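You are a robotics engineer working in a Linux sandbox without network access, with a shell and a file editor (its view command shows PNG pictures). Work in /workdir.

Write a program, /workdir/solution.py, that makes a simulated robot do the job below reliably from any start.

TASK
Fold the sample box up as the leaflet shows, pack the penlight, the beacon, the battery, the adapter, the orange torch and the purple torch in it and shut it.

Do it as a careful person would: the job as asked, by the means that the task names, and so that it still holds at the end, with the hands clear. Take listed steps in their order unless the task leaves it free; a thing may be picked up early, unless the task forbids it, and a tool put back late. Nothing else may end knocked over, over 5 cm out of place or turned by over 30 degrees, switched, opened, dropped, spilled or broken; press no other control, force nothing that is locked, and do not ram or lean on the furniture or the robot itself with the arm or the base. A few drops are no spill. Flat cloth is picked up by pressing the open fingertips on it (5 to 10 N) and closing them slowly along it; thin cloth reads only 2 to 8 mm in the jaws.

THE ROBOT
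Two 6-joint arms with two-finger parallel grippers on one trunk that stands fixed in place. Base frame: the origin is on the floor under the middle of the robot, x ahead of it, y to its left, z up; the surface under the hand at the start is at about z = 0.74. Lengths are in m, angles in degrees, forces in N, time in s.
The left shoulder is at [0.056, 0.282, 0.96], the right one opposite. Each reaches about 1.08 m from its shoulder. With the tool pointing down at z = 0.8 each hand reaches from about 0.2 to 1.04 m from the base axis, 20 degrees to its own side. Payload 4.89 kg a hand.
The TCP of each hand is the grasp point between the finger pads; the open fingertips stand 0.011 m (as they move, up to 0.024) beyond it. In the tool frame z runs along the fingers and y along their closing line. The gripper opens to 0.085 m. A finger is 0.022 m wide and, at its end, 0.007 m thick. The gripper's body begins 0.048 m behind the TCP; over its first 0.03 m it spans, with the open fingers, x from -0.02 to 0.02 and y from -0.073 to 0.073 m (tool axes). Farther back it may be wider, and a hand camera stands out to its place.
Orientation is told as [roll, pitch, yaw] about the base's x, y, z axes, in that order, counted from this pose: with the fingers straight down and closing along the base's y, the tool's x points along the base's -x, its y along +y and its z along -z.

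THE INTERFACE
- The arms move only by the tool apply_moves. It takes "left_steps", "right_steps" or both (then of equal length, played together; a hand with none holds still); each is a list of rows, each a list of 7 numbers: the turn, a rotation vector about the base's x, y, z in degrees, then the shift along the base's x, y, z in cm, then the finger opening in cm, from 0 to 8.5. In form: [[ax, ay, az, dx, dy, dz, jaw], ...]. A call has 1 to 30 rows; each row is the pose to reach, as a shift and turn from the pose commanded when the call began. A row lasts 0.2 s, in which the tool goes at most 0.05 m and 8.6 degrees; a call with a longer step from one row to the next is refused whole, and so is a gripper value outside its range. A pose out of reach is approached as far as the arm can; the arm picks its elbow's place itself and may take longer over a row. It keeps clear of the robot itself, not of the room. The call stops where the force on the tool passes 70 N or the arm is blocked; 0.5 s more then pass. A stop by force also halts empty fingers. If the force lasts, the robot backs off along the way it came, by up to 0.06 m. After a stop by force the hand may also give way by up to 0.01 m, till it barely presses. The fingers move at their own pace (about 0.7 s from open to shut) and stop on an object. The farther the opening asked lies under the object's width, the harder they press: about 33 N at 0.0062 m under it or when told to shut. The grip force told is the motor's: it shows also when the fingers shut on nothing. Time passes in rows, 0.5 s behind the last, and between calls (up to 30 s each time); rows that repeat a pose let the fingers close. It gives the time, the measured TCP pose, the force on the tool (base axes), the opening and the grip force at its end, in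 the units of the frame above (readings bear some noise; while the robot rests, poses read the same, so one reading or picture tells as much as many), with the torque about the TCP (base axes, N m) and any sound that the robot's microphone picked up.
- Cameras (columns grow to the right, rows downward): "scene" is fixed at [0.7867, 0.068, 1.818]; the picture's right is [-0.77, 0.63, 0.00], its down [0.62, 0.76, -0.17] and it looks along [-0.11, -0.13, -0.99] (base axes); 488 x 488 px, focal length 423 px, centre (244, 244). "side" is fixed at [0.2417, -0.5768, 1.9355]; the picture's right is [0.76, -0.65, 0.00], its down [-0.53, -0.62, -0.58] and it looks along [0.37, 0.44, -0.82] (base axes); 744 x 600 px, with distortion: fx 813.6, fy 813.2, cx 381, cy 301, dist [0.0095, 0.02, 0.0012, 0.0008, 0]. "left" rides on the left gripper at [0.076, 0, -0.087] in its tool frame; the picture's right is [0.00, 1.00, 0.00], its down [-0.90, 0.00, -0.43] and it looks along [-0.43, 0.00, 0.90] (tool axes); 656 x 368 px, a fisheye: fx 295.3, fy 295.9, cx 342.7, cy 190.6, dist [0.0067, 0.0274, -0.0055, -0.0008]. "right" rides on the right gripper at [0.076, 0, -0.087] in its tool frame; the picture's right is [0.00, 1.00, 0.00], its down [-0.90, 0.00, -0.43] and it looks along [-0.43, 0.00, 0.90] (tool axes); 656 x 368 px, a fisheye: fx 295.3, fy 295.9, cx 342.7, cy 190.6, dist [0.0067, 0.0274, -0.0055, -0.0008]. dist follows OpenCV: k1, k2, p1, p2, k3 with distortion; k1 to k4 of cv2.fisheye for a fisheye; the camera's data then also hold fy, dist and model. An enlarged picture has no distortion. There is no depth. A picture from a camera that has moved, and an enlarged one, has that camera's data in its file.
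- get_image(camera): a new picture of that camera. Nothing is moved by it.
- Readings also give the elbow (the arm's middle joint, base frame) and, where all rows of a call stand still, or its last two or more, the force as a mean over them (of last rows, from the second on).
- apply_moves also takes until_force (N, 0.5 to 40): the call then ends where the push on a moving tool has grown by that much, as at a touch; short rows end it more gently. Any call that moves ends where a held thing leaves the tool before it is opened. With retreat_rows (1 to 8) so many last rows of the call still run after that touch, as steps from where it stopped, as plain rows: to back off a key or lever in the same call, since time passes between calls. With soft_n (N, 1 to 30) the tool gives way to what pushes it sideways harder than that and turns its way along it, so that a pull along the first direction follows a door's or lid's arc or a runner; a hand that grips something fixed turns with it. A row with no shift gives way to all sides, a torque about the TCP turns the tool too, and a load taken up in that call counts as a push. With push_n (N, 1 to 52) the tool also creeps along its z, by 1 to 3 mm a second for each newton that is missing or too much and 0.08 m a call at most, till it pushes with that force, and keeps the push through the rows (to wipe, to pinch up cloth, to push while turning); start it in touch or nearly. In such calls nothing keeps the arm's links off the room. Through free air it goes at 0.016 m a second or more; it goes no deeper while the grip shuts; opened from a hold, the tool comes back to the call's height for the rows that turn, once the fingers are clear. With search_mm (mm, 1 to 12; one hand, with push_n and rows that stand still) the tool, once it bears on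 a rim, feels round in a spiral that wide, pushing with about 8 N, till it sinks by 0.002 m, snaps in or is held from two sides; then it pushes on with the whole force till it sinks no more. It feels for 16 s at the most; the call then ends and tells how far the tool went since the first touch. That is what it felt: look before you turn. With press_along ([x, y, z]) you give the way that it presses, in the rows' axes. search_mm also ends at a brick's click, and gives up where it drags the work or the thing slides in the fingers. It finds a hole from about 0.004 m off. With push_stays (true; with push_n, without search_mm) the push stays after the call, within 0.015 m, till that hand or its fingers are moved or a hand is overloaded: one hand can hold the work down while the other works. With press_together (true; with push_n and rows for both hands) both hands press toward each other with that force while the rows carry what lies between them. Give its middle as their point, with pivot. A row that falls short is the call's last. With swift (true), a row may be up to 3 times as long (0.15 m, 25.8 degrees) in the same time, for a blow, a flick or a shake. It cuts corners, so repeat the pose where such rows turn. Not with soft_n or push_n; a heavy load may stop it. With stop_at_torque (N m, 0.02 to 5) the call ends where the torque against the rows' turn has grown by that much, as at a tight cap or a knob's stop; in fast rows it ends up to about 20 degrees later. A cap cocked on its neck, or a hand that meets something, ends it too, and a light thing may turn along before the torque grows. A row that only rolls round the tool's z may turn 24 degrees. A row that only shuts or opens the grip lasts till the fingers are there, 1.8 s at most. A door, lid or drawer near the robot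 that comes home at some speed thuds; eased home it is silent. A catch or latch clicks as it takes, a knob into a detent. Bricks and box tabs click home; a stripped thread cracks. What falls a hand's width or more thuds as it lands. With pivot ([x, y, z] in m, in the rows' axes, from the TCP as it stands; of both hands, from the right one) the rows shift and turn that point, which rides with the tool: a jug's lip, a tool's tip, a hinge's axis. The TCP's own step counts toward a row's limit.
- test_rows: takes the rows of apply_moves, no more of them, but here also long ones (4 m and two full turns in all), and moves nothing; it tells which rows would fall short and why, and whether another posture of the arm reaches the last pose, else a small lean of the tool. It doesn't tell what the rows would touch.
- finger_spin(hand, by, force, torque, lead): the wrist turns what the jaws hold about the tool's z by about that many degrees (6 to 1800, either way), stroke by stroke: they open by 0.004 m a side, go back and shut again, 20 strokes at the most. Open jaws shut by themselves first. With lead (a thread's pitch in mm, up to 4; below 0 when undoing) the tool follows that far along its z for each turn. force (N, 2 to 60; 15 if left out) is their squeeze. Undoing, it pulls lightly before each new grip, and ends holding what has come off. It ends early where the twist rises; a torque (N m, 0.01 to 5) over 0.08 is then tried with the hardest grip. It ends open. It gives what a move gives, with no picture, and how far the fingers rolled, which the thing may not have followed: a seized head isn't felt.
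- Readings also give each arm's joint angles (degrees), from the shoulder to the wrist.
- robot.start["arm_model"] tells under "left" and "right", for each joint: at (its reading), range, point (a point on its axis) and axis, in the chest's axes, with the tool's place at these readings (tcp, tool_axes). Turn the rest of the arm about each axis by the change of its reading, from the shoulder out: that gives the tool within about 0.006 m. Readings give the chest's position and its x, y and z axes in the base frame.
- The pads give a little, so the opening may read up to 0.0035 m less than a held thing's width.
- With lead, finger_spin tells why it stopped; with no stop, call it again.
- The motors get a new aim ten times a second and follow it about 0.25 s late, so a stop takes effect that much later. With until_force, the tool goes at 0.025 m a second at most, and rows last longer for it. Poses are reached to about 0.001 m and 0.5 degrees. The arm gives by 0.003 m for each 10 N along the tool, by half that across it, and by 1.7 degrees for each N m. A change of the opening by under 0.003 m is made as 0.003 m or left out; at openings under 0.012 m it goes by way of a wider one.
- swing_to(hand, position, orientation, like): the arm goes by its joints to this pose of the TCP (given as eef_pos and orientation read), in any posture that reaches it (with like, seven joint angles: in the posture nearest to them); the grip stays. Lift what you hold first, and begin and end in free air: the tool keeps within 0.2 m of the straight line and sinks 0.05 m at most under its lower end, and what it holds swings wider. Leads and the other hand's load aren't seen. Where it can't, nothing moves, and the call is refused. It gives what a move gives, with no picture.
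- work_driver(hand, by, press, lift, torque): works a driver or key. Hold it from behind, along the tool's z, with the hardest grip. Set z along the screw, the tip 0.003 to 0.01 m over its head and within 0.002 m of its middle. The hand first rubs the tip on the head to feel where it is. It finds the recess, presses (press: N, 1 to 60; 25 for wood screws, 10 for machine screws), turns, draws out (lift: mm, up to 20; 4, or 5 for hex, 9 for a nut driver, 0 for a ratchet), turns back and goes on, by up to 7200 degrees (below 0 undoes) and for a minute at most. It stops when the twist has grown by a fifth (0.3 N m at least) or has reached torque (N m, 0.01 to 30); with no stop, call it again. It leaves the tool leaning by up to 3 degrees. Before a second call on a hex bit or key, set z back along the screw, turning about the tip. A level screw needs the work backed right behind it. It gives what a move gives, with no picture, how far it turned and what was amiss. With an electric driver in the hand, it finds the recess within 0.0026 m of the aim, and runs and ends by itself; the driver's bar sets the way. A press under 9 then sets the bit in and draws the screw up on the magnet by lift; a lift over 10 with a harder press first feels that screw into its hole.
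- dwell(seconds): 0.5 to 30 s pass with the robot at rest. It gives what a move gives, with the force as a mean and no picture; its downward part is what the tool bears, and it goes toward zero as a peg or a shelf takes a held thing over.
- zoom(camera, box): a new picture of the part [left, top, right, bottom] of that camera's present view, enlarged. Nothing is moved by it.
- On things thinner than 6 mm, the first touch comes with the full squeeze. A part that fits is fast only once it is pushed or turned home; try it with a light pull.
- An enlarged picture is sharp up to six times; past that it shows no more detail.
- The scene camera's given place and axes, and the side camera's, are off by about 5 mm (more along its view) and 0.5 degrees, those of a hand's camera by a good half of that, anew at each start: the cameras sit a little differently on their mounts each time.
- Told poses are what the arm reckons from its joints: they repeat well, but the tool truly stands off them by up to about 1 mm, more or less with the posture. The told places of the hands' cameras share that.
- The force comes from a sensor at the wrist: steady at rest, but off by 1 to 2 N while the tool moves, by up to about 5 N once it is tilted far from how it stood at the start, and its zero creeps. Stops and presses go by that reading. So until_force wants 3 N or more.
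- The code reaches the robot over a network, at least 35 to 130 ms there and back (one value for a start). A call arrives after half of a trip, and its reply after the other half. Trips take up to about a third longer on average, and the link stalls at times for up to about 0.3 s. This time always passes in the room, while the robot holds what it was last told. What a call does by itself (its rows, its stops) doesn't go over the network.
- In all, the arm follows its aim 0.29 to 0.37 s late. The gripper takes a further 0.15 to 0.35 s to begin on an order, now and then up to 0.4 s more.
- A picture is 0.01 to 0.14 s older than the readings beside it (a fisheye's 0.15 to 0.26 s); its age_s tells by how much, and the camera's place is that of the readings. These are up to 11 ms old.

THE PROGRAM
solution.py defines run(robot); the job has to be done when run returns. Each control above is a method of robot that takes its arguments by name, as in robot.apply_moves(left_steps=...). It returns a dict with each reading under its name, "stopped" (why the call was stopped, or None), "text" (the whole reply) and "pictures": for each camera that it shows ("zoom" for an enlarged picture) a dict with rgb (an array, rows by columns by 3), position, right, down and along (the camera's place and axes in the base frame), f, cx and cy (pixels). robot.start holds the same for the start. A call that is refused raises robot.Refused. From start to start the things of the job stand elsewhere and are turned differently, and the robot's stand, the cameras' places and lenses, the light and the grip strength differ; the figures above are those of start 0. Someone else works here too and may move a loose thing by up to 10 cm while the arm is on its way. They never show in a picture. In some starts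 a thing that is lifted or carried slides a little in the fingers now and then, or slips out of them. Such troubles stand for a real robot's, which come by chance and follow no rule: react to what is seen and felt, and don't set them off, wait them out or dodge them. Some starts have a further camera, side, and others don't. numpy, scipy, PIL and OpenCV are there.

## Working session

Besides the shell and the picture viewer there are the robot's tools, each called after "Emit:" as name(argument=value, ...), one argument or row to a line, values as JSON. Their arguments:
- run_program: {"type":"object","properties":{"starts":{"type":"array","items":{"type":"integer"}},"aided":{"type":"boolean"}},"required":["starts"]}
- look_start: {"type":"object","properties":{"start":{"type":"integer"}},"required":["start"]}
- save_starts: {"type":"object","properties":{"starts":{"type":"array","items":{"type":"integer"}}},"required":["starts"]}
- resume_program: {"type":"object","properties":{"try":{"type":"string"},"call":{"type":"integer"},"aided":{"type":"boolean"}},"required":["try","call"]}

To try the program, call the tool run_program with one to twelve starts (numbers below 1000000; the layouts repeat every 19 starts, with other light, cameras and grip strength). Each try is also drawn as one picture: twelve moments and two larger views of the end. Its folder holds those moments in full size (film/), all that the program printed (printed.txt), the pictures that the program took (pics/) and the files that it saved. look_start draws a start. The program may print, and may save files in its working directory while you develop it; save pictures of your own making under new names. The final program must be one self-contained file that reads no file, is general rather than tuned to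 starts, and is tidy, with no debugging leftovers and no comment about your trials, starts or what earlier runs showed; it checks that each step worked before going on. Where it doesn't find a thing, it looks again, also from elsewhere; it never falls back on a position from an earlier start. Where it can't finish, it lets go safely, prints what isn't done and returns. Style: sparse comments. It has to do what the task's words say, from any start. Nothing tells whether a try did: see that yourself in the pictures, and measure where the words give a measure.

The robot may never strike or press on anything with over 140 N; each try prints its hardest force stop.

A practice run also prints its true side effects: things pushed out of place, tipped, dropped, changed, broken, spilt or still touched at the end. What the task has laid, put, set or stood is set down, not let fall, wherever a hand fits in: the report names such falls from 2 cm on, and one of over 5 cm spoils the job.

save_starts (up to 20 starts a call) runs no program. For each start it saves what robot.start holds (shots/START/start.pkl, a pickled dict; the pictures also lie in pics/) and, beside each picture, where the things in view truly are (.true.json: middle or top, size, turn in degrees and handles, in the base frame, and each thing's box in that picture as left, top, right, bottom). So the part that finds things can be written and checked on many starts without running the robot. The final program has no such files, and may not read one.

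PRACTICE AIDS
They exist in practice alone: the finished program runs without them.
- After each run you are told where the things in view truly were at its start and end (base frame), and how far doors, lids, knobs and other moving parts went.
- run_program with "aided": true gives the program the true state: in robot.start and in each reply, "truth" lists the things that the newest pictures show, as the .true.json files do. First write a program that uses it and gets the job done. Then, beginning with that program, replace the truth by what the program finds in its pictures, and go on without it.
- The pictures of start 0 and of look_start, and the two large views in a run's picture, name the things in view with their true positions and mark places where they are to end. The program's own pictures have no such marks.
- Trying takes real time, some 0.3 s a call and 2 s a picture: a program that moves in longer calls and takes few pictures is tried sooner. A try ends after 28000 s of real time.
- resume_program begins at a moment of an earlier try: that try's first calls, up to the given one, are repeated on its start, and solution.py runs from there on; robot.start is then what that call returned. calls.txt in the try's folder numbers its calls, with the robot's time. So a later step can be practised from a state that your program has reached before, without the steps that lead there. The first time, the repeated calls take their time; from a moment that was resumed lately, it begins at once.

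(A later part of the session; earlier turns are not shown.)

Emit:
run_program(
  starts=[59,46,47,48,49,50,51,52,53,54,55,56],
  aided=true,
)

```text
start 59: the program ran to its end; ended at 1099 s after 518 calls; force stops 0; side effects: none; picture: runs/072_start59/film.png
truly, at the start (base frame, m): sample box middle [0.577, -0.089, 0.741], turned -21.0 degrees; penlight middle [0.597, 0.398, 0.749], turned 59.0 degrees; sample box inside top [0.577, -0.088, 0.743], turned -21.0 degrees; beacon middle [0.724, 0.368, 0.753], turned -82.0 degrees; battery middle [0.499, 0.234, 0.748], turned 45.0 degrees; adapter middle [0.728, -0.255, 0.751], turned -49.0 degrees; torch middle [0.488, -0.338, 0.751], turned -5.0 degrees; torch middle [0.753, -0.341, 0.751], turned -34.0 degrees; sample box left lid wing middle [0.565, 0.162, 0.741], turned to 0.0 degrees (shut 90.0, open 0.0); sample box right front ear middle [0.639, -0.239, 0.741], turned to -0.0 degrees (shut 90.0, open 0.0); sample box left back ear middle [0.514, 0.058, 0.741], turned to 0.0 degrees (shut 90.0, open 0.0); sample box lid middle [0.658, 0.123, 0.741], turned to 0.0 degrees (shut 90.0, open 0.0); sample box inner wall middle [0.516, -0.25, 0.741], turned to 0.0 degrees (shut 90.0, open 0.0); sample box wall top middle [0.525, -0.224, 0.741], turned to -0.0 degrees (shut 90.0, open 0.0); sample box front wall middle [0.535, -0.198, 0.741], turned to -0.0 degrees (shut 90.0, open 0.0); sample box back wall middle [0.618, 0.019, 0.741], turned to -0.0 degrees (shut 90.0, open 0.0)
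truly, at the end (base frame, m): sample box middle [0.576, -0.089, 0.741], turned -21.0 degrees; penlight middle [0.598, -0.024, 0.752], turned -21.0 degrees; sample box inside top [0.577, -0.087, 0.743], turned -21.0 degrees; beacon middle [0.568, -0.14, 0.756], turned 167.0 degrees; battery middle [0.613, -0.122, 0.751], turned -23.0 degrees; adapter middle [0.543, -0.098, 0.754], turned -23.0 degrees; torch middle [0.549, -0.049, 0.754], turned -20.0 degrees; torch middle [0.617, -0.078, 0.754], turned -18.0 degrees; sample box wall top middle [0.544, -0.171, 0.791], turned to 89.0 degrees (shut 90.0, open 0.0); sample box front wall middle [0.543, -0.174, 0.766], turned to 89.4 degrees (shut 90.0, open 0.0); sample box left front ear middle [0.491, -0.15, 0.766], turned to 89.6 degrees (shut 90.0, open 0.0); sample box inner wall middle [0.545, -0.168, 0.766], turned to 90.2 degrees (shut 90.0, open 0.0); sample box lid flap middle [0.547, -0.163, 0.768], turned to 86.6 degrees (shut 90.0, open 0.0); sample box right front ear middle [0.597, -0.192, 0.766], turned to 89.6 degrees (shut 90.0, open 0.0); sample box lid middle [0.579, -0.082, 0.789], turned to 93.1 degrees (shut 90.0, open 0.0); sample box left side middle [0.496, -0.057, 0.766], turned to 90.0 degrees (shut 90.0, open 0.0)
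truly, parts that move: sample box left lid wing turns from 90 (shut) to 0 (open) degrees: 0 at the start, 0 to 157.3 on the way, 93.8 at the end; sample box right front ear turns from 90 (shut) to 0 (open) degrees: -0 at the start, -74.1 to 148.3 on the way, 89.6 at the end; sample box left back ear turns from 90 (shut) to 0 (open) degrees: 0 at the start, -75.9 to 158.3 on the way, 92.7 at the end; sample box lid turns from 90 (shut) to 0 (open) degrees: 0 at the start, -0.4 to 93.1 on the way, 93.1 at the end; sample box inner wall turns from 90 (shut) to 0 (open) degrees: 0 at the start, -1.5 to 106.5 on the way, 90.2 at the end; sample box wall top turns from 90 (shut) to 0 (open) degrees: -0 at the start, -1.3 to 97.5 on the way, 89 at the end; sample box front wall turns from 90 (shut) to 0 (open) degrees: -0 at the start, -0 to 90.5 on the way, 89.4 at the end; sample box back wall turns from 90 (shut) to 0 (open) degrees: -0 at the start, -0.2 to 90.6 on the way, 87.5 at the end
Trouble: the tabs did not click into their slots
done

start 46: the program ran to its end; ended at 897 s after 437 calls; force stops 0; side effects: none; picture: runs/072_start46/film.png
truly, at the start (base frame, m): sample box middle [0.585, -0.109, 0.741], turned -9.0 degrees; penlight middle [0.843, 0.335, 0.749], turned -44.0 degrees; sample box inside top [0.586, -0.107, 0.743], turned -9.0 degrees; beacon middle [0.501, 0.23, 0.753], turned -64.0 degrees; battery middle [0.491, 0.307, 0.748], turned -140.0 degrees; adapter middle [0.886, -0.319, 0.751], turned -26.0 degrees; torch middle [0.555, -0.437, 0.751], turned 4.0 degrees; torch middle [0.751, -0.27, 0.751], turned -13.0 degrees; sample box inner wall middle [0.558, -0.278, 0.741], turned to 0.0 degrees (shut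 90.0, open 0.0); sample box wall top middle [0.562, -0.251, 0.741], turned to -0.0 degrees (shut 90.0, open 0.0); sample box front wall middle [0.567, -0.223, 0.741], turned to -0.0 degrees (shut 90.0, open 0.0); sample box left front ear middle [0.457, -0.207, 0.741], turned to -0.0 degrees (shut 90.0, open 0.0); sample box lid flap middle [0.638, 0.221, 0.741], turned to 0.0 degrees (shut 90.0, open 0.0); sample box lid middle [0.621, 0.116, 0.741], turned to 0.0 degrees (shut 90.0, open 0.0); sample box right front ear middle [0.676, -0.242, 0.741], turned to -0.0 degrees (shut 90.0, open 0.0); sample box right lid wing middle [0.722, 0.103, 0.741], turned to 0.0 degrees (shut 90.0, open 0.0)
truly, at the end (base frame, m): sample box middle [0.583, -0.11, 0.741], turned -9.0 degrees; penlight middle [0.592, -0.042, 0.752], turned -10.0 degrees; sample box inside top [0.584, -0.109, 0.743], turned -9.0 degrees; beacon middle [0.586, -0.163, 0.756], turned -134.0 degrees; battery middle [0.622, -0.134, 0.751], turned 170.0 degrees; adapter middle [0.553, -0.126, 0.754], turned -9.0 degrees; torch middle [0.549, -0.079, 0.754], turned -5.0 degrees; torch middle [0.621, -0.091, 0.754], turned -6.0 degrees; sample box wall top middle [0.569, -0.198, 0.79], turned to 92.3 degrees (shut 90.0, open 0.0); sample box front wall middle [0.569, -0.201, 0.766], turned to 89.4 degrees (shut 90.0, open 0.0); sample box left front ear middle [0.513, -0.188, 0.766], turned to 89.6 degrees (shut 90.0, open 0.0); sample box inner wall middle [0.57, -0.194, 0.766], turned to 86.9 degrees (shut 90.0, open 0.0); sample box lid flap middle [0.57, -0.189, 0.77], turned to 87.0 degrees (shut 90.0, open 0.0); sample box right front ear middle [0.626, -0.207, 0.766], turned to 89.6 degrees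 (shut 90.0, open 0.0); sample box lid middle [0.585, -0.103, 0.79], turned to 92.6 degrees (shut 90.0, open 0.0); sample box left lid wing middle [0.504, -0.093, 0.771], turned to 93.6 degrees (shut 90.0, open 0.0)
truly, parts that move: sample box inner wall turns from 90 (shut) to 0 (open) degrees: 0 at the start, -1.5 to 104.6 on the way, 86.9 at the end; sample box wall top turns from 90 (shut) to 0 (open) degrees: -0 at the start, -0 to 97.3 on the way, 92.3 at the end; sample box front wall turns from 90 (shut) to 0 (open) degrees: -0 at the start, -0 to 90.5 on the way, 89.4 at the end; sample box left front ear turns from 90 (shut) to 0 (open) degrees: -0 at the start, -76.5 to 146.2 on the way, 89.6 at the end; sample box lid flap turns from 90 (shut) to 0 (open) degrees: 0 at the start, 0 to 107.1 on the way, 87 at the end; sample box lid turns from 90 (shut) to 0 (open) degrees: 0 at the start, -0.4 to 92.6 on the way, 92.6 at the end; sample box right front ear turns from 90 (shut) to 0 (open) degrees: -0 at the start, -73.6 to 148.2 on the way, 89.6 at the end; sample box right lid wing turns from 90 (shut) to 0 (open) degrees: 0 at the start, 0 to 154.6 on the way, 92.1 at the end
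done

start 47: the program ran to its end; ended at 1039 s after 518 calls; force stops 0; side effects: none; picture: runs/072_start47/film.png
truly, at the start (base frame, m): sample box middle [0.694, 0.009, 0.741], turned -7.0 degrees; penlight middle [0.625, 0.428, 0.749], turned -39.0 degrees; sample box inside top [0.694, 0.01, 0.743], turned -7.0 degrees; beacon middle [0.807, 0.423, 0.753], turned 71.0 degrees; battery middle [0.894, 0.204, 0.748], turned -98.0 degrees; adapter middle [0.935, 0.01, 0.751], turned 51.0 degrees; torch middle [0.62, -0.229, 0.751], turned -4.0 degrees; torch middle [0.869, -0.204, 0.751], turned 3.0 degrees; sample box left lid wing middle [0.621, 0.25, 0.741], turned to 0.0 degrees (shut 90.0, open 0.0); sample box inner wall middle [0.674, -0.162, 0.741], turned to 0.0 degrees (shut 90.0, open 0.0); sample box lid flap middle [0.734, 0.34, 0.741], turned to 0.0 degrees (shut 90.0, open 0.0); sample box lid middle [0.721, 0.234, 0.741], turned to 0.0 degrees (shut 90.0, open 0.0); sample box wall top middle [0.677, -0.134, 0.741], turned to -0.0 degrees (shut 90.0, open 0.0); sample box front wall middle [0.68, -0.107, 0.741], turned to -0.0 degrees (shut 90.0, open 0.0); sample box left front ear middle [0.57, -0.095, 0.741], turned to -0.0 degrees (shut 90.0, open 0.0); sample box left back ear middle [0.598, 0.137, 0.741], turned to 0.0 degrees (shut 90.0, open 0.0)
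truly, at the end (base frame, m): sample box middle [0.69, 0.006, 0.741], turned -7.0 degrees; penlight middle [0.697, 0.073, 0.752], turned -7.0 degrees; sample box inside top [0.691, 0.007, 0.743], turned -7.0 degrees; beacon middle [0.694, -0.047, 0.756], turned -25.0 degrees; battery middle [0.734, -0.017, 0.751], turned -10.0 degrees; torch middle [0.654, 0.035, 0.754], turned -4.0 degrees; torch middle [0.727, 0.026, 0.754], turned -4.0 degrees; sample box wall top middle [0.679, -0.082, 0.791], turned to 89.1 degrees (shut 90.0, open 0.0); sample box front wall middle [0.679, -0.085, 0.766], turned to 89.4 degrees (shut 90.0, open 0.0); sample box left front ear middle [0.622, -0.075, 0.766], turned to 89.6 degrees (shut 90.0, open 0.0); sample box inner wall middle [0.68, -0.078, 0.766], turned to 90.1 degrees (shut 90.0, open 0.0); sample box lid flap middle [0.68, -0.074, 0.768], turned to 86.5 degrees (shut 90.0, open 0.0); sample box lid middle [0.691, 0.013, 0.789], turned to 93.2 degrees (shut 90.0, open 0.0); sample box left side middle [0.605, 0.017, 0.766], turned to 90.0 degrees (shut 90.0, open 0.0); sample box left lid wing middle [0.611, 0.02, 0.77], turned to 93.0 degrees (shut 90.0, open 0.0); sample box right lid wing middle [0.771, -0.001, 0.77], turned to 92.6 degrees (shut 90.0, open 0.0)
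truly, parts that move: sample box left lid wing turns from 90 (shut) to 0 (open) degrees: 0 at the start, 0 to 155.9 on the way, 93 at the end; sample box inner wall turns from 90 (shut) to 0 (open) degrees: 0 at the start, -0.8 to 105.5 on the way, 90.1 at the end; sample box lid flap turns from 90 (shut) to 0 (open) degrees: 0 at the start, 0 to 103 on the way, 86.5 at the end; sample box lid turns from 90 (shut) to 0 (open) degrees: 0 at the start, -0.3 to 93.2 on the way, 93.2 at the end; sample box wall top turns from 90 (shut) to 0 (open) degrees: -0 at the start, -1.1 to 97.4 on the way, 89.1 at the end; sample box front wall turns from 90 (shut) to 0 (open) degrees: -0 at the start, -0 to 90.5 on the way, 89.4 at the end; sample box left front ear turns from 90 (shut) to 0 (open) degrees: -0 at the start, -77.1 to 146.5 on the way, 89.6 at the end; sample box left back ear turns from 90 (shut) to 0 (open) degrees: 0 at the start, -77.1 to 157.9 on the way, 94 at the end
done

start 48: the program ran to its end; ended at 1007 s after 494 calls; force stops 0; side effects: none; picture: runs/072_start48/film.png
truly, at the start (base frame, m): sample box middle [0.75, -0.064, 0.741], turned -11.0 degrees; penlight middle [0.787, 0.436, 0.749], turned 111.0 degrees; sample box inside top [0.75, -0.063, 0.743], turned -11.0 degrees; beacon middle [0.677, 0.442, 0.753], turned -161.0 degrees; battery middle [0.908, 0.336, 0.748], turned 71.0 degrees; adapter middle [0.953, 0.0, 0.751], turned -143.0 degrees; torch middle [0.6, -0.267, 0.751], turned -11.0 degrees; torch middle [0.71, -0.289, 0.751], turned -16.0 degrees; sample box left front ear middle [0.619, -0.159, 0.741], turned to -0.0 degrees (shut 90.0, open 0.0); sample box wall top middle [0.723, -0.206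, 0.741], turned to -0.0 degrees (shut 90.0, open 0.0); sample box front wall middle [0.728, -0.179, 0.741], turned to -0.0 degrees (shut 90.0, open 0.0); sample box inner wall middle [0.718, -0.233, 0.741], turned to 0.0 degrees (shut 90.0, open 0.0); sample box left side middle [0.641, -0.044, 0.741], turned to 0.0 degrees (shut 90.0, open 0.0); sample box right front ear middle [0.837, -0.2, 0.741], turned to -0.0 degrees (shut 90.0, open 0.0); sample box right side middle [0.859, -0.085, 0.741], turned to 0.0 degrees (shut 90.0, open 0.0); sample box left back ear middle [0.662, 0.07, 0.741], turned to 0.0 degrees (shut 90.0, open 0.0)
truly, at the end (base frame, m): sample box middle [0.722, -0.059, 0.741], turned -11.0 degrees; penlight middle [0.732, 0.006, 0.752], turned 171.0 degrees; sample box inside top [0.722, -0.057, 0.743], turned -11.0 degrees; beacon middle [0.721, -0.113, 0.756], turned 97.0 degrees; battery middle [0.758, -0.083, 0.751], turned 168.0 degrees; adapter middle [0.674, -0.072, 0.754], turned 168.0 degrees; torch middle [0.687, -0.027, 0.754], turned -8.0 degrees; torch middle [0.76, -0.041, 0.754], turned -7.0 degrees; sample box wall top middle [0.705, -0.146, 0.791], turned to 88.8 degrees (shut 90.0, open 0.0); sample box front wall middle [0.704, -0.149, 0.766], turned to 89.4 degrees (shut 90.0, open 0.0); sample box left front ear middle [0.649, -0.135, 0.766], turned to 89.6 degrees (shut 90.0, open 0.0); sample box inner wall middle [0.706, -0.142, 0.767], turned to 90.3 degrees (shut 90.0, open 0.0); sample box lid flap middle [0.707, -0.138, 0.769], turned to 86.8 degrees (shut 90.0, open 0.0); sample box right front ear middle [0.761, -0.157, 0.766], turned to 89.6 degrees (shut 90.0, open 0.0); red gear middle [0.635, -0.625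, 0.752], turned -90.0 degrees; sample box lid middle [0.723, -0.052, 0.79], turned to 92.9 degrees (shut 90.0, open 0.0)
truly, parts that move: sample box left front ear turns from 90 (shut) to 0 (open) degrees: -0 at the start, -76.5 to 146 on the way, 89.6 at the end; sample box wall top turns from 90 (shut) to 0 (open) degrees: -0 at the start, -0 to 97.6 on the way, 88.8 at the end; sample box front wall turns from 90 (shut) to 0 (open) degrees: -0 at the start, -0 to 90.5 on the way, 89.4 at the end; sample box inner wall turns from 90 (shut) to 0 (open) degrees: 0 at the start, 0 to 106.1 on the way, 90.3 at the end; sample box left side turns from 90 (shut) to 0 (open) degrees: 0 at the start, 0 to 160.2 on the way, 90 at the end; sample box right front ear turns from 90 (shut) to 0 (open) degrees: -0 at the start, -73.7 to 146.3 on the way, 89.6 at the end; sample box right side turns from 90 (shut) to 0 (open) degrees: 0 at the start, 0 to 159.3 on the way, 90 at the end; sample box left back ear turns from 90 (shut) to 0 (open) degrees: 0 at the start, -76.5 to 157.1 on the way, 93.3 at the end
done

start 49: the program ran to its end; ended at 865 s after 421 calls; force stops 0; side effects: none; picture: runs/072_start49/film.png
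truly, at the start (base frame, m): sample box middle [0.61, -0.162, 0.741], turned -1.0 degrees; penlight middle [0.61, 0.291, 0.749], turned 55.0 degrees; sample box inside top [0.61, -0.16, 0.743], turned -1.0 degrees; beacon middle [0.774, 0.316, 0.753], turned -12.0 degrees; battery middle [0.765, 0.164, 0.748], turned 3.0 degrees; adapter middle [0.684, -0.554, 0.751], turned -22.0 degrees; torch middle [0.503, -0.378, 0.751], turned 6.0 degrees; torch middle [0.691, -0.407, 0.751], turned 32.0 degrees; sample box lid flap middle [0.617, 0.172, 0.741], turned to 0.0 degrees (shut 90.0, open 0.0); sample box left lid wing middle [0.514, 0.071, 0.741], turned to 0.0 degrees (shut 90.0, open 0.0); sample box inner wall middle [0.606, -0.333, 0.741], turned to 0.0 degrees (shut 90.0, open 0.0); sample box lid middle [0.615, 0.065, 0.741], turned to 0.0 degrees (shut 90.0, open 0.0); sample box wall top middle [0.607, -0.306, 0.741], turned to -0.0 degrees (shut 90.0, open 0.0); sample box front wall middle [0.607, -0.278, 0.741], turned to -0.0 degrees (shut 90.0, open 0.0); sample box left front ear middle [0.496, -0.277, 0.741], turned to -0.0 degrees (shut 90.0, open 0.0); sample box right front ear middle [0.718, -0.282, 0.741], turned to -0.0 degrees (shut 90.0, open 0.0)
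truly, at the end (base frame, m): sample box middle [0.607, -0.163, 0.741], turned -1.0 degrees; penlight middle [0.606, -0.096, 0.752], turned -1.0 degrees; sample box inside top [0.608, -0.161, 0.743], turned -1.0 degrees; beacon middle [0.618, -0.214, 0.756], turned -103.0 degrees; battery middle [0.654, -0.182, 0.751], turned -4.0 degrees; adapter middle [0.579, -0.184, 0.754], turned -2.0 degrees; torch middle [0.57, -0.14, 0.754], turned 4.0 degrees; torch middle [0.642, -0.14, 0.754], turned 0.0 degrees; sample box wall top middle [0.605, -0.251, 0.791], turned to 89.5 degrees (shut 90.0, open 0.0); sample box front wall middle [0.605, -0.254, 0.766], turned to 89.4 degrees (shut 90.0, open 0.0); sample box left front ear middle [0.548, -0.25, 0.766], turned to 89.6 degrees (shut 90.0, open 0.0); sample box inner wall middle [0.606, -0.247, 0.766], turned to 89.6 degrees (shut 90.0, open 0.0); sample box lid flap middle [0.606, -0.243, 0.769], turned to 86.8 degrees (shut 90.0, open 0.0); sample box right front ear middle [0.663, -0.252, 0.766], turned to 89.6 degrees (shut 90.0, open 0.0); sample box lid middle [0.608, -0.156, 0.79], turned to 92.8 degrees (shut 90.0, open 0.0); sample box left side middle [0.521, -0.161, 0.766], turned to 90.0 degrees (shut 90.0, open 0.0)
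truly, parts that move: sample box lid flap turns from 90 (shut) to 0 (open) degrees: 0 at the start, 0 to 102.6 on the way, 86.8 at the end; sample box left lid wing turns from 90 (shut) to 0 (open) degrees: 0 at the start, 0 to 157.7 on the way, 94.1 at the end; sample box inner wall turns from 90 (shut) to 0 (open) degrees: 0 at the start, 0 to 106 on the way, 89.6 at the end; sample box lid turns from 90 (shut) to 0 (open) degrees: 0 at the start, -0.3 to 92.8 on the way, 92.8 at the end; sample box wall top turns from 90 (shut) to 0 (open) degrees: -0 at the start, -0 to 97.4 on the way, 89.5 at the end; sample box front wall turns from 90 (shut) to 0 (open) degrees: -0 at the start, -0 to 90.4 on the way, 89.4 at the end; sample box left front ear turns from 90 (shut) to 0 (open) degrees: -0 at the start, -77 to 144.9 on the way, 89.6 at the end; sample box right front ear turns from 90 (shut) to 0 (open) degrees: -0 at the start, -72.8 to 146.6 on the way, 89.6 at the end
done

start 50: the program ran to its end; ended at 1025 s after 506 calls; force stops 0; side effects: none; picture: runs/072_start50/film.png
truly, at the start (base frame, m): sample box middle [0.833, 0.017, 0.741], turned 174.0 degrees; penlight middle [0.594, 0.262, 0.749], turned -65.0 degrees; sample box inside top [0.833, 0.016, 0.743], turned 174.0 degrees; beacon middle [0.857, 0.293, 0.753], turned -135.0 degrees; battery middle [0.669, 0.26, 0.748], turned 176.0 degrees; adapter middle [1.003, -0.288, 0.751], turned 92.0 degrees; torch middle [0.606, -0.407, 0.751], turned -13.0 degrees; torch middle [0.864, -0.373, 0.751], turned -27.0 degrees; sample box lid flap middle [0.8, -0.315, 0.741], turned to 0.0 degrees (shut 90.0, open 0.0); sample box right lid wing middle [0.71, -0.202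, 0.741], turned to 0.0 degrees (shut 90.0, open 0.0); sample box lid middle [0.811, -0.209, 0.741], turned to 0.0 degrees (shut 90.0, open 0.0); sample box right front ear middle [0.734, 0.145, 0.741], turned to -0.0 degrees (shut 90.0, open 0.0); sample box right side middle [0.723, 0.028, 0.741], turned to 0.0 degrees (shut 90.0, open 0.0); sample box right back ear middle [0.711, -0.087, 0.741], turned to 0.0 degrees (shut 90.0, open 0.0); sample box wall top middle [0.847, 0.161, 0.741], turned to -0.0 degrees (shut 90.0, open 0.0); sample box inner wall middle [0.85, 0.188, 0.741], turned to 0.0 degrees (shut 90.0, open 0.0)
truly, at the end (base frame, m): sample box middle [0.727, 0.055, 0.741], turned 176.0 degrees; penlight middle [0.723, -0.012, 0.752], turned -4.0 degrees; sample box inside top [0.727, 0.053, 0.743], turned 176.0 degrees; beacon middle [0.742, 0.107, 0.756], turned 131.0 degrees; battery middle [0.769, 0.07, 0.751], turned 179.0 degrees; adapter middle [0.7, 0.079, 0.754], turned -3.0 degrees; torch middle [0.685, 0.031, 0.754], turned -3.0 degrees; torch middle [0.759, 0.025, 0.754], turned 1.0 degrees; sample box wall top middle [0.733, 0.143, 0.791], turned to 87.6 degrees (shut 90.0, open 0.0); sample box front wall middle [0.733, 0.146, 0.766], turned to 89.4 degrees (shut 90.0, open 0.0); sample box right front ear middle [0.676, 0.147, 0.766], turned to 89.6 degrees (shut 90.0, open 0.0); sample box inner wall middle [0.733, 0.139, 0.767], turned to 91.5 degrees (shut 90.0, open 0.0); sample box lid flap middle [0.732, 0.135, 0.769], turned to 86.8 degrees (shut 90.0, open 0.0); sample box left front ear middle [0.79, 0.139, 0.766], turned to 89.6 degrees (shut 90.0, open 0.0); sample box lid middle [0.726, 0.048, 0.79], turned to 92.8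 degrees (shut 90.0, open 0.0); sample box right side middle [0.641, 0.06, 0.766], turned to 90.0 degrees (shut 90.0, open 0.0)
truly, parts that move: sample box lid flap turns from 90 (shut) to 0 (open) degrees: 0 at the start, 0 to 101.5 on the way, 86.8 at the end; sample box right lid wing turns from 90 (shut) to 0 (open) degrees: 0 at the start, 0 to 156.4 on the way, 93.3 at the end; sample box lid turns from 90 (shut) to 0 (open) degrees: 0 at the start, -0.3 to 92.8 on the way, 92.8 at the end; sample box right front ear turns from 90 (shut) to 0 (open) degrees: -0 at the start, -75.5 to 144 on the way, 89.6 at the end; sample box right side turns from 90 (shut) to 0 (open) degrees: 0 at the start, 0 to 159.9 on the way, 90 at the end; sample box right back ear turns from 90 (shut) to 0 (open) degrees: 0 at the start, -75.5 to 157 on the way, 89.8 at the end; sample box wall top turns from 90 (shut) to 0 (open) degrees: -0 at the start, -0 to 97.4 on the way, 87.6 at the end; sample box inner wall turns from 90 (shut) to 0 (open) degrees: 0 at the start, -0.2 to 103.8 on the way, 91.5 at the end
Trouble: something lies in the way of the fingers
done

start 51: the program ran to its end; ended at 956 s after 463 calls; force stops 0; side effects: none; picture: runs/072_start51/film.png
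truly, at the start (base frame, m): sample box middle [0.696, 0.012, 0.741], turned -18.0 degrees; penlight middle [0.64, 0.393, 0.749], turned -23.0 degrees; sample box inside top [0.696, 0.014, 0.743], turned -18.0 degrees; beacon middle [0.905, 0.109, 0.753], turned 83.0 degrees; battery middle [0.929, 0.362, 0.748], turned -21.0 degrees; adapter middle [0.87, -0.182, 0.751], turned -12.0 degrees; torch middle [0.663, -0.265, 0.751], turned -18.0 degrees; torch middle [0.607, -0.349, 0.751], turned 28.0 degrees; sample box left lid wing middle [0.669, 0.263, 0.741], turned to 0.0 degrees (shut 90.0, open 0.0); sample box left back ear middle [0.625, 0.156, 0.741], turned to 0.0 degrees (shut 90.0, open 0.0); sample box inner wall middle [0.644, -0.151, 0.741], turned to 0.0 degrees (shut 90.0, open 0.0); sample box right front ear middle [0.766, -0.133, 0.741], turned to -0.0 degrees (shut 90.0, open 0.0); sample box wall top middle [0.652, -0.125, 0.741], turned to -0.0 degrees (shut 90.0, open 0.0); sample box lid middle [0.764, 0.229, 0.741], turned to 0.0 degrees (shut 90.0, open 0.0); sample box front wall middle [0.66, -0.098, 0.741], turned to -0.0 degrees (shut 90.0, open 0.0); sample box left side middle [0.59, 0.046, 0.741], turned to 0.0 degrees (shut 90.0, open 0.0)
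truly, at the end (base frame, m): sample box middle [0.693, 0.009, 0.741], turned -18.0 degrees; penlight middle [0.714, 0.073, 0.752], turned -19.0 degrees; sample box inside top [0.694, 0.011, 0.743], turned -18.0 degrees; beacon middle [0.687, -0.044, 0.756], turned -33.0 degrees; battery middle [0.731, -0.022, 0.751], turned -20.0 degrees; adapter middle [0.659, -0.003, 0.754], turned -21.0 degrees; torch middle [0.662, 0.046, 0.754], turned -16.0 degrees; torch middle [0.732, 0.022, 0.754], turned -15.0 degrees; sample box wall top middle [0.665, -0.075, 0.791], turned to 88.8 degrees (shut 90.0, open 0.0); sample box front wall middle [0.664, -0.078, 0.766], turned to 89.4 degrees (shut 90.0, open 0.0); sample box left front ear middle [0.611, -0.057, 0.766], turned to 89.6 degrees (shut 90.0, open 0.0); sample box inner wall middle [0.666, -0.071, 0.767], turned to 90.3 degrees (shut 90.0, open 0.0); sample box lid flap middle [0.668, -0.067, 0.769], turned to 86.8 degrees (shut 90.0, open 0.0); sample box right front ear middle [0.72, -0.092, 0.766], turned to 89.6 degrees (shut 90.0, open 0.0); sample box lid middle [0.695, 0.016, 0.79], turned to 92.9 degrees (shut 90.0, open 0.0); sample box left side middle [0.611, 0.037, 0.766], turned to 90.0 degrees (shut 90.0, open 0.0)
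truly, parts that move: sample box left lid wing turns from 90 (shut) to 0 (open) degrees: 0 at the start, 0 to 155.4 on the way, 92.6 at the end; sample box left back ear turns from 90 (shut) to 0 (open) degrees: 0 at the start, -76 to 159.7 on the way, 94.8 at the end; sample box inner wall turns from 90 (shut) to 0 (open) degrees: 0 at the start, -1.3 to 107.2 on the way, 90.3 at the end; sample box right front ear turns from 90 (shut) to 0 (open) degrees: -0 at the start, -72.6 to 145.7 on the way, 89.6 at the end; sample box wall top turns from 90 (shut) to 0 (open) degrees: -0 at the start, -1.7 to 97.5 on the way, 88.8 at the end; sample box lid turns from 90 (shut) to 0 (open) degrees: 0 at the start, -0.3 to 92.9 on the way, 92.9 at the end; sample box front wall turns from 90 (shut) to 0 (open) degrees: -0 at the start, -0 to 90.5 on the way, 89.4 at the end; sample box left side turns from 90 (shut) to 0 (open) degrees: 0 at the start, 0 to 160 on the way, 90 at the end
done

start 52: the program ran to its end; ended at 875 s after 419 calls; force stops 0; side effects: none; picture: runs/072_start52/film.png
truly, at the start (base frame, m): sample box middle [0.636, -0.134, 0.741], turned -1.0 degrees; penlight middle [0.89, 0.328, 0.749], turned -140.0 degrees; sample box inside top [0.636, -0.133, 0.743], turned -1.0 degrees; beacon middle [0.666, 0.362, 0.753], turned -137.0 degrees; battery middle [0.657, 0.279, 0.748], turned 159.0 degrees; adapter middle [0.867, -0.291, 0.751], turned 99.0 degrees; torch middle [0.561, -0.383, 0.751], turned -42.0 degrees; torch middle [0.788, -0.4, 0.751], turned -2.0 degrees; sample box lid flap middle [0.641, 0.199, 0.741], turned to 0.0 degrees (shut 90.0, open 0.0); sample box right lid wing middle [0.741,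 0.094, 0.741], turned to 0.0 degrees (shut 90.0, open 0.0); sample box lid middle [0.639, 0.093, 0.741], turned to 0.0 degrees (shut 90.0, open 0.0); sample box left front ear middle [0.522, -0.25, 0.741], turned to -0.0 degrees (shut 90.0, open 0.0); sample box inner wall middle [0.633, -0.306, 0.741], turned to 0.0 degrees (shut 90.0, open 0.0); sample box wall top middle [0.633, -0.279, 0.741], turned to -0.0 degrees (shut 90.0, open 0.0); sample box front wall middle [0.633, -0.251, 0.741], turned to -0.0 degrees (shut 90.0, open 0.0); sample box left lid wing middle [0.538, 0.098, 0.741], turned to 0.0 degrees (shut 90.0, open 0.0)
truly, at the end (base frame, m): sample box middle [0.634, -0.136, 0.741], turned -1.0 degrees; penlight middle [0.634, -0.071, 0.752], turned 179.0 degrees; sample box inside top [0.634, -0.134, 0.743], turned -1.0 degrees; beacon middle [0.643, -0.189, 0.756], turned 133.0 degrees; battery middle [0.675, -0.155, 0.751], turned 176.0 degrees; adapter middle [0.602, -0.157, 0.754], turned -2.0 degrees; torch middle [0.594, -0.109, 0.754], turned 0.0 degrees; torch middle [0.668, -0.113, 0.754], turned 1.0 degrees; sample box wall top middle [0.632, -0.224, 0.791], turned to 89.4 degrees (shut 90.0, open 0.0); sample box front wall middle [0.632, -0.228, 0.766], turned to 89.4 degrees (shut 90.0, open 0.0); sample box left front ear middle [0.575, -0.223, 0.766], turned to 89.6 degrees (shut 90.0, open 0.0); sample box inner wall middle [0.632, -0.22, 0.766], turned to 89.7 degrees (shut 90.0, open 0.0); sample box lid flap middle [0.632, -0.216, 0.769], turned to 86.6 degrees (shut 90.0, open 0.0); sample box right front ear middle [0.689, -0.225, 0.766], turned to 89.6 degrees (shut 90.0, open 0.0); sample box lid middle [0.634, -0.129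, 0.79], turned to 93.1 degrees (shut 90.0, open 0.0); red gear middle [0.585, -0.725, 0.752], turned -90.0 degrees
truly, parts that move: sample box lid flap turns from 90 (shut) to 0 (open) degrees: 0 at the start, 0 to 100.4 on the way, 86.6 at the end; sample box right lid wing turns from 90 (shut) to 0 (open) degrees: 0 at the start, 0 to 155.4 on the way, 92.6 at the end; sample box lid turns from 90 (shut) to 0 (open) degrees: 0 at the start, -0.3 to 93.1 on the way, 93.1 at the end; sample box left front ear turns from 90 (shut) to 0 (open) degrees: -0 at the start, -76.8 to 145.8 on the way, 89.6 at the end; sample box inner wall turns from 90 (shut) to 0 (open) degrees: 0 at the start, -1.2 to 101.8 on the way, 89.7 at the end; sample box wall top turns from 90 (shut) to 0 (open) degrees: -0 at the start, -0.9 to 97.6 on the way, 89.4 at the end; sample box front wall turns from 90 (shut) to 0 (open) degrees: -0 at the start, -0 to 90.5 on the way, 89.4 at the end; sample box left lid wing turns from 90 (shut) to 0 (open) degrees: 0 at the start, 0 to 155.5 on the way, 92.5 at the end
done

start 53: the program ran to its end; ended at 896 s after 428 calls; force stops 0; side effects: none; picture: runs/072_start53/film.png
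truly, at the start (base frame, m): sample box middle [0.743, -0.067, 0.741], turned 18.0 degrees; penlight middle [0.816, 0.341, 0.749], turned 121.0 degrees; sample box inside top [0.742, -0.066, 0.743], turned 18.0 degrees; beacon middle [0.889, 0.146, 0.753], turned 0.0 degrees; battery middle [0.657, 0.352, 0.748], turned -178.0 degrees; adapter middle [0.773, -0.317, 0.751], turned 176.0 degrees; torch middle [0.613, -0.281, 0.751], turned -6.0 degrees; torch middle [0.825, -0.394, 0.751], turned -4.0 degrees; sample box left front ear middle [0.674, -0.213, 0.741], turned to -0.0 degrees (shut 90.0, open 0.0); sample box lid flap middle [0.639, 0.25, 0.741], turned to 0.0 degrees (shut 90.0, open 0.0); sample box lid middle [0.672, 0.149, 0.741], turned to 0.0 degrees (shut 90.0, open 0.0); sample box left lid wing middle [0.575, 0.12, 0.741], turned to 0.0 degrees (shut 90.0, open 0.0); sample box right lid wing middle [0.767, 0.183, 0.741], turned to 0.0 degrees (shut 90.0, open 0.0); sample box left side middle [0.637, -0.102, 0.741], turned to 0.0 degrees (shut 90.0, open 0.0); sample box back wall middle [0.706, 0.043, 0.741], turned to -0.0 degrees (shut 90.0, open 0.0); sample box left back ear middle [0.601, 0.008, 0.741], turned to 0.0 degrees (shut 90.0, open 0.0)
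truly, at the end (base frame, m): sample box middle [0.725, -0.069, 0.741], turned 18.0 degrees; penlight middle [0.702, -0.008, 0.752], turned -161.0 degrees; sample box inside top [0.724, -0.067, 0.743], turned 18.0 degrees; beacon middle [0.752, -0.117, 0.756], turned -72.0 degrees; battery middle [0.77, -0.074, 0.751], turned -164.0 degrees; adapter middle [0.688, -0.104, 0.754], turned -164.0 degrees; torch middle [0.678, -0.057, 0.754], turned 19.0 degrees; torch middle [0.749, -0.037, 0.754], turned 21.0 degrees; sample box wall top middle [0.752, -0.153, 0.791], turned to 89.5 degrees (shut 90.0, open 0.0); sample box front wall middle [0.753, -0.157, 0.766], turned to 89.4 degrees (shut 90.0, open 0.0); sample box left front ear middle [0.697, -0.171, 0.766], turned to 89.6 degrees (shut 90.0, open 0.0); sample box inner wall middle [0.751, -0.15, 0.766], turned to 89.7 degrees (shut 90.0, open 0.0); sample box lid flap middle [0.749, -0.145, 0.768], turned to 86.4 degrees (shut 90.0, open 0.0); sample box right front ear middle [0.806, -0.136, 0.766], turned to 89.6 degrees (shut 90.0, open 0.0); sample box lid middle [0.723, -0.062, 0.789], turned to 93.3 degrees (shut 90.0, open 0.0); sample box left side middle [0.642, -0.096, 0.766], turned to 90.0 degrees (shut 90.0, open 0.0)
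truly, parts that move: sample box left front ear turns from 90 (shut) to 0 (open) degrees: -0 at the start, -77.7 to 145.9 on the way, 89.6 at the end; sample box lid flap turns from 90 (shut) to 0 (open) degrees: 0 at the start, 0 to 101.1 on the way, 86.4 at the end; sample box lid turns from 90 (shut) to 0 (open) degrees: 0 at the start, -0.4 to 93.3 on the way, 93.3 at the end; sample box left lid wing turns from 90 (shut) to 0 (open) degrees: 0 at the start, 0 to 155.7 on the way, 92.7 at the end; sample box right lid wing turns from 90 (shut) to 0 (open) degrees: 0 at the start, 0 to 156.5 on the way, 93.3 at the end; sample box left side turns from 90 (shut) to 0 (open) degrees: 0 at the start, 0 to 160.6 on the way, 90 at the end; sample box back wall turns from 90 (shut) to 0 (open) degrees: -0 at the start, -0.2 to 90.6 on the way, 87.5 at the end; sample box left back ear turns from 90 (shut) to 0 (open) degrees: 0 at the start, -77.8 to 159.1 on the way, 89.4 at the end
done

start 54: the program ran to its end; ended at 1103 s after 518 calls; force stops 0; side effects: none; picture: runs/072_start54/film.png
truly, at the start (base frame, m): sample box middle [0.669, -0.096, 0.741], turned 21.0 degrees; penlight middle [0.914, 0.254, 0.749], turned -90.0 degrees; sample box inside top [0.668, -0.095, 0.743], turned 21.0 degrees; beacon middle [0.843, 0.28, 0.753], turned 169.0 degrees; battery middle [0.733, 0.291, 0.748], turned 98.0 degrees; adapter middle [0.823, -0.353, 0.751], turned 179.0 degrees; torch middle [0.686, -0.318, 0.751], turned 2.0 degrees; torch middle [0.789, -0.432, 0.751], turned 1.0 degrees; sample box left front ear middle [0.607, -0.246, 0.741], turned to -0.0 degrees (shut 90.0, open 0.0); sample box inner wall middle [0.73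, -0.257, 0.741], turned to -0.0 degrees (shut 90.0, open 0.0); sample box wall top middle [0.72, -0.231, 0.741], turned to -0.0 degrees (shut 90.0, open 0.0); sample box right lid wing middle [0.681, 0.155, 0.741], turned to 0.0 degrees (shut 90.0, open 0.0); sample box lid flap middle [0.549, 0.215, 0.741], turned to 0.0 degrees (shut 90.0, open 0.0); sample box front wall middle [0.71, -0.205, 0.741], turned to -0.0 degrees (shut 90.0, open 0.0); sample box left side middle [0.565, -0.136, 0.741], turned to 0.0 degrees (shut 90.0, open 0.0); sample box lid middle [0.587, 0.116, 0.741], turned to 0.0 degrees (shut 90.0, open 0.0)
truly, at the end (base frame, m): sample box middle [0.664, -0.095, 0.741], turned 21.0 degrees; penlight middle [0.641, -0.033, 0.752], turned 20.0 degrees; sample box inside top [0.664, -0.094, 0.743], turned 21.0 degrees; beacon middle [0.693, -0.139, 0.756], turned 100.0 degrees; battery middle [0.711, -0.097, 0.751], turned -160.0 degrees; adapter middle [0.631, -0.131, 0.754], turned -161.0 degrees; torch middle [0.618, -0.087, 0.754], turned 22.0 degrees; torch middle [0.688, -0.061, 0.754], turned 24.0 degrees; sample box wall top middle [0.696, -0.178, 0.791], turned to 88.3 degrees (shut 90.0, open 0.0); sample box front wall middle [0.697, -0.181, 0.766], turned to 89.4 degrees (shut 90.0, open 0.0); sample box left front ear middle [0.642, -0.198, 0.766], turned to 89.6 degrees (shut 90.0, open 0.0); sample box inner wall middle [0.694, -0.175, 0.767], turned to 90.9 degrees (shut 90.0, open 0.0); sample box lid flap middle [0.693, -0.171, 0.77], turned to 87.0 degrees (shut 90.0, open 0.0); sample box right front ear middle [0.749, -0.158, 0.766], turned to 89.6 degrees (shut 90.0, open 0.0); sample box lid middle [0.662, -0.089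, 0.79], turned to 92.6 degrees (shut 90.0, open 0.0); sample box left lid wing middle [0.587, -0.12, 0.771], turned to 93.3 degrees (shut 90.0, open 0.0)
truly, parts that move: sample box left front ear turns from 90 (shut) to 0 (open) degrees: -0 at the start, -76.6 to 143.6 on the way, 89.6 at the end; sample box inner wall turns from 90 (shut) to 0 (open) degrees: -0 at the start, -1.5 to 105.9 on the way, 90.9 at the end; sample box wall top turns from 90 (shut) to 0 (open) degrees: -0 at the start, -1 to 97.4 on the way, 88.3 at the end; sample box right lid wing turns from 90 (shut) to 0 (open) degrees: 0 at the start, 0 to 155.5 on the way, 92.6 at the end; sample box lid flap turns from 90 (shut) to 0 (open) degrees: 0 at the start, 0 to 105 on the way, 87 at the end; sample box front wall turns from 90 (shut) to 0 (open) degrees: -0 at the start, -0 to 90.5 on the way, 89.4 at the end; sample box left side turns from 90 (shut) to 0 (open) degrees: 0 at the start, 0 to 160.2 on the way, 90 at the end; sample box lid turns from 90 (shut) to 0 (open) degrees: 0 at the start, -0.3 to 92.6 on the way, 92.6 at the end
Trouble: the tabs did not click into their slots
done

start 55: the program ran to its end; ended at 907 s after 444 calls; force stops 0; side effects: none; picture: runs/072_start55/film.png
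truly, at the start (base frame, m): sample box middle [0.717, -0.151, 0.741], turned 16.0 degrees; penlight middle [0.704, 0.267, 0.749], turned 131.0 degrees; sample box inside top [0.717, -0.149, 0.743], turned 16.0 degrees; beacon middle [0.537, 0.17, 0.753], turned 56.0 degrees; battery middle [0.853, 0.232, 0.748], turned -115.0 degrees; adapter middle [0.621, -0.538, 0.751], turned 105.0 degrees; torch middle [0.586, -0.365, 0.751], turned 11.0 degrees; torch middle [0.687, -0.443, 0.751], turned -15.0 degrees; sample box lid flap middle [0.628, 0.171, 0.741], turned to -0.0 degrees (shut 90.0, open 0.0); sample box left front ear middle [0.641, -0.294, 0.741], turned to -0.0 degrees (shut 90.0, open 0.0); sample box left lid wing middle [0.558, 0.044, 0.741], turned to 0.0 degrees (shut 90.0, open 0.0); sample box lid middle [0.656, 0.068, 0.741], turned to -0.0 degrees (shut 90.0, open 0.0); sample box inner wall middle [0.763, -0.316, 0.741], turned to 0.0 degrees (shut 90.0, open 0.0); sample box wall top middle [0.756, -0.29, 0.741], turned to 0.0 degrees (shut 90.0, open 0.0); sample box front wall middle [0.748, -0.263, 0.741], turned to -0.0 degrees (shut 90.0, open 0.0); sample box left side middle [0.61, -0.181, 0.741], turned to 0.0 degrees (shut 90.0, open 0.0)
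truly, at the end (base frame, m): sample box middle [0.697, -0.145, 0.741], turned 15.0 degrees; penlight middle [0.678, -0.082, 0.752], turned -163.0 degrees; sample box inside top [0.697, -0.143, 0.743], turned 15.0 degrees; beacon middle [0.721, -0.194, 0.756], turned -19.0 degrees; battery middle [0.749, -0.149, 0.751], turned -166.0 degrees; adapter middle [0.673, -0.174, 0.754], turned 13.0 degrees; torch middle [0.652, -0.132, 0.754], turned 18.0 degrees; torch middle [0.723, -0.112, 0.754], turned 19.0 degrees; sample box wall top middle [0.721, -0.23, 0.791], turned to 88.3 degrees (shut 90.0, open 0.0); sample box front wall middle [0.721, -0.233, 0.766], turned to 89.4 degrees (shut 90.0, open 0.0); sample box left front ear middle [0.665, -0.245, 0.766], turned to 89.6 degrees (shut 90.0, open 0.0); sample box inner wall middle [0.72, -0.226, 0.767], turned to 90.9 degrees (shut 90.0, open 0.0); sample box lid flap middle [0.718, -0.222, 0.768], turned to 86.5 degrees (shut 90.0, open 0.0); sample box right front ear middle [0.776, -0.215, 0.766], turned to 89.6 degrees (shut 90.0, open 0.0); sample box lid middle [0.696, -0.138, 0.789], turned to 93.2 degrees (shut 90.0, open 0.0); sample box left side middle [0.614, -0.167, 0.766], turned to 90.0 degrees (shut 90.0, open 0.0)
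truly, parts that move: sample box lid flap turns from 90 (shut) to 0 (open) degrees: -0 at the start, -0 to 104.5 on the way, 86.5 at the end; sample box left front ear turns from 90 (shut) to 0 (open) degrees: -0 at the start, -76.5 to 144.5 on the way, 89.6 at the end; sample box left lid wing turns from 90 (shut) to 0 (open) degrees: 0 at the start, 0 to 156.7 on the way, 93.2 at the end; sample box lid turns from 90 (shut) to 0 (open) degrees: -0 at the start, -0.4 to 93.2 on the way, 93.2 at the end; sample box inner wall turns from 90 (shut) to 0 (open) degrees: 0 at the start, -0.3 to 105.5 on the way, 90.9 at the end; sample box wall top turns from 90 (shut) to 0 (open) degrees: 0 at the start, 0 to 97.5 on the way, 88.3 at the end; sample box front wall turns from 90 (shut) to 0 (open) degrees: -0 at the start, -0 to 90.4 on the way, 89.4 at the end; sample box left side turns from 90 (shut) to 0 (open) degrees: 0 at the start, 0 to 160.2 on the way, 90 at the end
done

start 56: the program ran to its end; ended at 899 s after 435 calls; force stops 0; side effects: none; picture: runs/072_start56/film.png
truly, at the start (base frame, m): sample box middle [0.74, -0.105, 0.741], turned 27.0 degrees; penlight middle [0.848, 0.186, 0.749], turned 67.0 degrees; sample box inside top [0.739, -0.104, 0.743], turned 27.0 degrees; beacon middle [0.971, 0.262, 0.753], turned -6.0 degrees; battery middle [0.592, 0.334, 0.748], turned -156.0 degrees; adapter middle [0.881, -0.337, 0.751], turned 179.0 degrees; torch middle [0.61, -0.342, 0.751], turned 6.0 degrees; torch middle [0.689, -0.432, 0.751], turned 20.0 degrees; sample box left front ear middle [0.693, -0.26, 0.741], turned to -0.0 degrees (shut 90.0, open 0.0); sample box inner wall middle [0.817, -0.259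, 0.741], turned to 0.0 degrees (shut 90.0, open 0.0); sample box wall top middle [0.805, -0.234, 0.741], turned to -0.0 degrees (shut 90.0, open 0.0); sample box front wall middle [0.792, -0.209, 0.741], turned to -0.0 degrees (shut 90.0, open 0.0); sample box left side middle [0.641, -0.155, 0.741], turned to 0.0 degrees (shut 90.0, open 0.0); red gear middle [0.635, -0.775, 0.752], turned -90.0 degrees; short cell middle [0.795, -0.75, 0.748], turned 10.0 degrees; white gear middle [0.715, -0.785, 0.746], turned -90.0 degrees
truly, at the end (base frame, m): sample box middle [0.733, -0.093, 0.741], turned 26.0 degrees; penlight middle [0.703, -0.036, 0.752], turned -152.0 degrees; sample box inside top [0.733, -0.092, 0.743], turned 26.0 degrees; beacon middle [0.767, -0.136, 0.756], turned -39.0 degrees; battery middle [0.779, -0.091, 0.751], turned -156.0 degrees; adapter middle [0.703, -0.133, 0.754], turned -154.0 degrees; torch middle [0.686, -0.09, 0.754], turned 26.0 degrees; torch middle [0.753, -0.056, 0.754], turned 28.0 degrees; sample box wall top middle [0.773, -0.173, 0.791], turned to 87.3 degrees (shut 90.0, open 0.0); sample box front wall middle [0.774, -0.176, 0.766], turned to 89.4 degrees (shut 90.0, open 0.0); sample box left front ear middle [0.722, -0.198, 0.766], turned to 89.6 degrees (shut 90.0, open 0.0); sample box inner wall middle [0.771, -0.169, 0.767], turned to 91.9 degrees (shut 90.0, open 0.0); sample box lid flap middle [0.769, -0.165, 0.768], turned to 86.6 degrees (shut 90.0, open 0.0); sample box right front ear middle [0.824, -0.147, 0.766], turned to 89.6 degrees (shut 90.0, open 0.0); sample box lid middle [0.73, -0.087, 0.79], turned to 93.1 degrees (shut 90.0, open 0.0); sample box left side middle [0.656, -0.132, 0.766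], turned to 90.0 degrees (shut 90.0, open 0.0)
truly, parts that move: sample box left front ear turns from 90 (shut) to 0 (open) degrees: -0 at the start, -75.6 to 145.4 on the way, 89.6 at the end; sample box inner wall turns from 90 (shut) to 0 (open) degrees: 0 at the start, 0 to 105.3 on the way, 91.9 at the end; sample box wall top turns from 90 (shut) to 0 (open) degrees: -0 at the start, -0 to 97.3 on the way, 87.3 at the end; sample box front wall turns from 90 (shut) to 0 (open) degrees: -0 at the start, -0 to 90.4 on the way, 89.4 at the end; sample box left side turns from 90 (shut) to 0 (open) degrees: 0 at the start, 0 to 159.9 on the way, 90 at the end; sample box lid flap turns from 90 (shut) to 0 (open) degrees: 0 at the start, 0 to 105.1 on the way, 86.6 at the end; sample box lid turns from 90 (shut) to 0 (open) degrees: 0 at the start, -0.2 to 93.1 on the way, 93.1 at the end; sample box left lid wing turns from 90 (shut) to 0 (open) degrees: 0 at the start, 0 to 156.6 on the way, 93.4 at the end
done
```

```bash
cd /workdir/dev; cat > b.sh <<'E'
python3 br.py $1 | sed -E 's/ns9[3-6] fs9[3-6] //; s/ns8[7-9] nfe(8[6-9]|9[01]) fs(8[89]|90) ffe8[3-9] nbe9[2-7] fbe9[2-7] //; s/flap4[45] nw9[0-4] fw9[0-4] //; s/back2[5-7] back3[7-9] //; s/S[0-9] //g; s/(pen|bea|bat|ada|tor)\[[^]]*\] //g'
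E
sh b.sh 072
```

```text
# 072_start46 |0@0 missing ['battery', 'adapter'] |1@18 |2@35/55s |3@80 |4@129 PEEL147(1.0,-9.3) PEEL168(-0.8,-11.5) cc |5@182 |6@242 |7@271/629s survey |8@409/840s lid0 back88 lid93 flap87 done
# 072_start47 |0@0 missing ['adapter'] |1@18 mv:bat mv:ada mv:ora |2@94/151s |3@139 |4@188 PEEL206(0.6,-25.7) PEEL227(0.3,-21.3) cc |5@262 |6@322 |7@350/779s survey |8@490/983s lid1 back87 lid93 flap86 done
# 072_start48 |0@0 missing ['adapter'] |1@18 FOUND49 mv:pur FOUND68 mv:ada SLIP85[-19.5 399. 263.5] slid[-30 10 ] |2@91/154s |3@136 |4@185 PEEL203(0.1,-17.3) cc |5@238 |6@298 |7@327/734s survey FOUND404 |8@467/952s lid0 back89 lid93 flap87 done
# 072_start49 |0@0 |1@18 |2@18/26s |3@63 |4@112 PEEL130(-0.2,-27.9) cc |5@165 |6@225 |7@253/601s survey ERR[2.7 -0.1] |8@394/809s lid0 back88 lid93 flap87 done
# 072_start50 |0@0 |1@18 mv:pen mv:bat mv:ada SLIP69[-114.9 16.5 58.1] slid[-100 50 ] SLIP81[-22.1 62.2 63.3] slid[-20 0 ] |2@87/149s |3@132 |4@181 
  !!195 something lies in the way of the fingers ['roll_front_wall:1286', 'g:1549', 'peel:1159']
   mv:bat cc |5@253 |6@313 |7@342/754s ERR[3.3 0. ] survey ERR[3.4 1. ] |8@477/963s lid1 back88 lid93 flap87 done
# 072_start51 |0@0 |1@18 |2@18/28s |3@63 |4@112 PEEL130(-0.2,-19.4) PEEL151(-0.0,-20.0) cc |5@186 |6@246 |7@275/660s survey SLIP337[129.7 336.3 134.2] |8@435/900s lid0 back89 lid93 flap87 done
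# 072_start52 |0@0 |1@18 |2@18/26s |3@63 |4@112 PEEL130(-0.4,-21.8) cc |5@165 |6@225 |7@253/610s survey |8@391/819s lid0 back88 lid93 flap87 done
# 072_start53 |0@0 |1@18 slid[-20 0 ] |2@29/49s |3@74 |4@122 PEEL140(0.3,-24.6) cc |5@175 |6@235 |7@263/632s survey FOUND341 |8@401/840s lid-1 back89 lid93 flap86 done
# 072_start54 |0@0 |1@18 mv:ora |2@34/55s |3@79 ns88 nfe85 fs88 ffe88 nbe94 fbe96 |4@128 PEEL146(-0.7,-25.5) PEEL167(1.1,-26.0) PEEL188(0.5,-25.1) 
  !!199 the tabs did not click into their slots ['roll_front_wall:1300']
   PEEL228(-0.6,-11.3) PEEL249(-0.7,-11.6) cc |5@263 |6@324 |7@353/838s survey 375:set it True dz 3.7 w26.8 FOUND431 |8@491/1047s lid-1 back87 lid93 flap87 done
# 072_start55 |0@0 |1@18 mv:bea slid[-20 10 ] |2@44/72s |3@89 |4@137 PEEL155(0.6,-24.1) cc |5@190 |6@250 |7@278/640s survey |8@416/852s lid1 back87 lid93 flap86 done
# 072_start56 |0@0 |1@18 SLIP24[-20.4 400. 263.3] slid[-10 10 ] |2@30/51s |3@75 |4@124 cc |5@156 |6@217 |7@246/584s survey FOUND348 |8@408/843s lid1 back88 lid93 flap87 done
# 072_start59 |0@0 |1@18 mv:ada |2@34/58s |3@79 |4@128 PEEL146(1.0,-17.1) PEEL167(0.2,-17.0) PEEL188(-0.3,-16.8) 
  !!199 the tabs did not click into their slots ['roll_front_wall:1300']
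   PEEL228(0.8,-12.5) cc |5@263 |6@323 |7@352/832s survey |8@490/1042s lid0 back89 lid93 flap87 done
```

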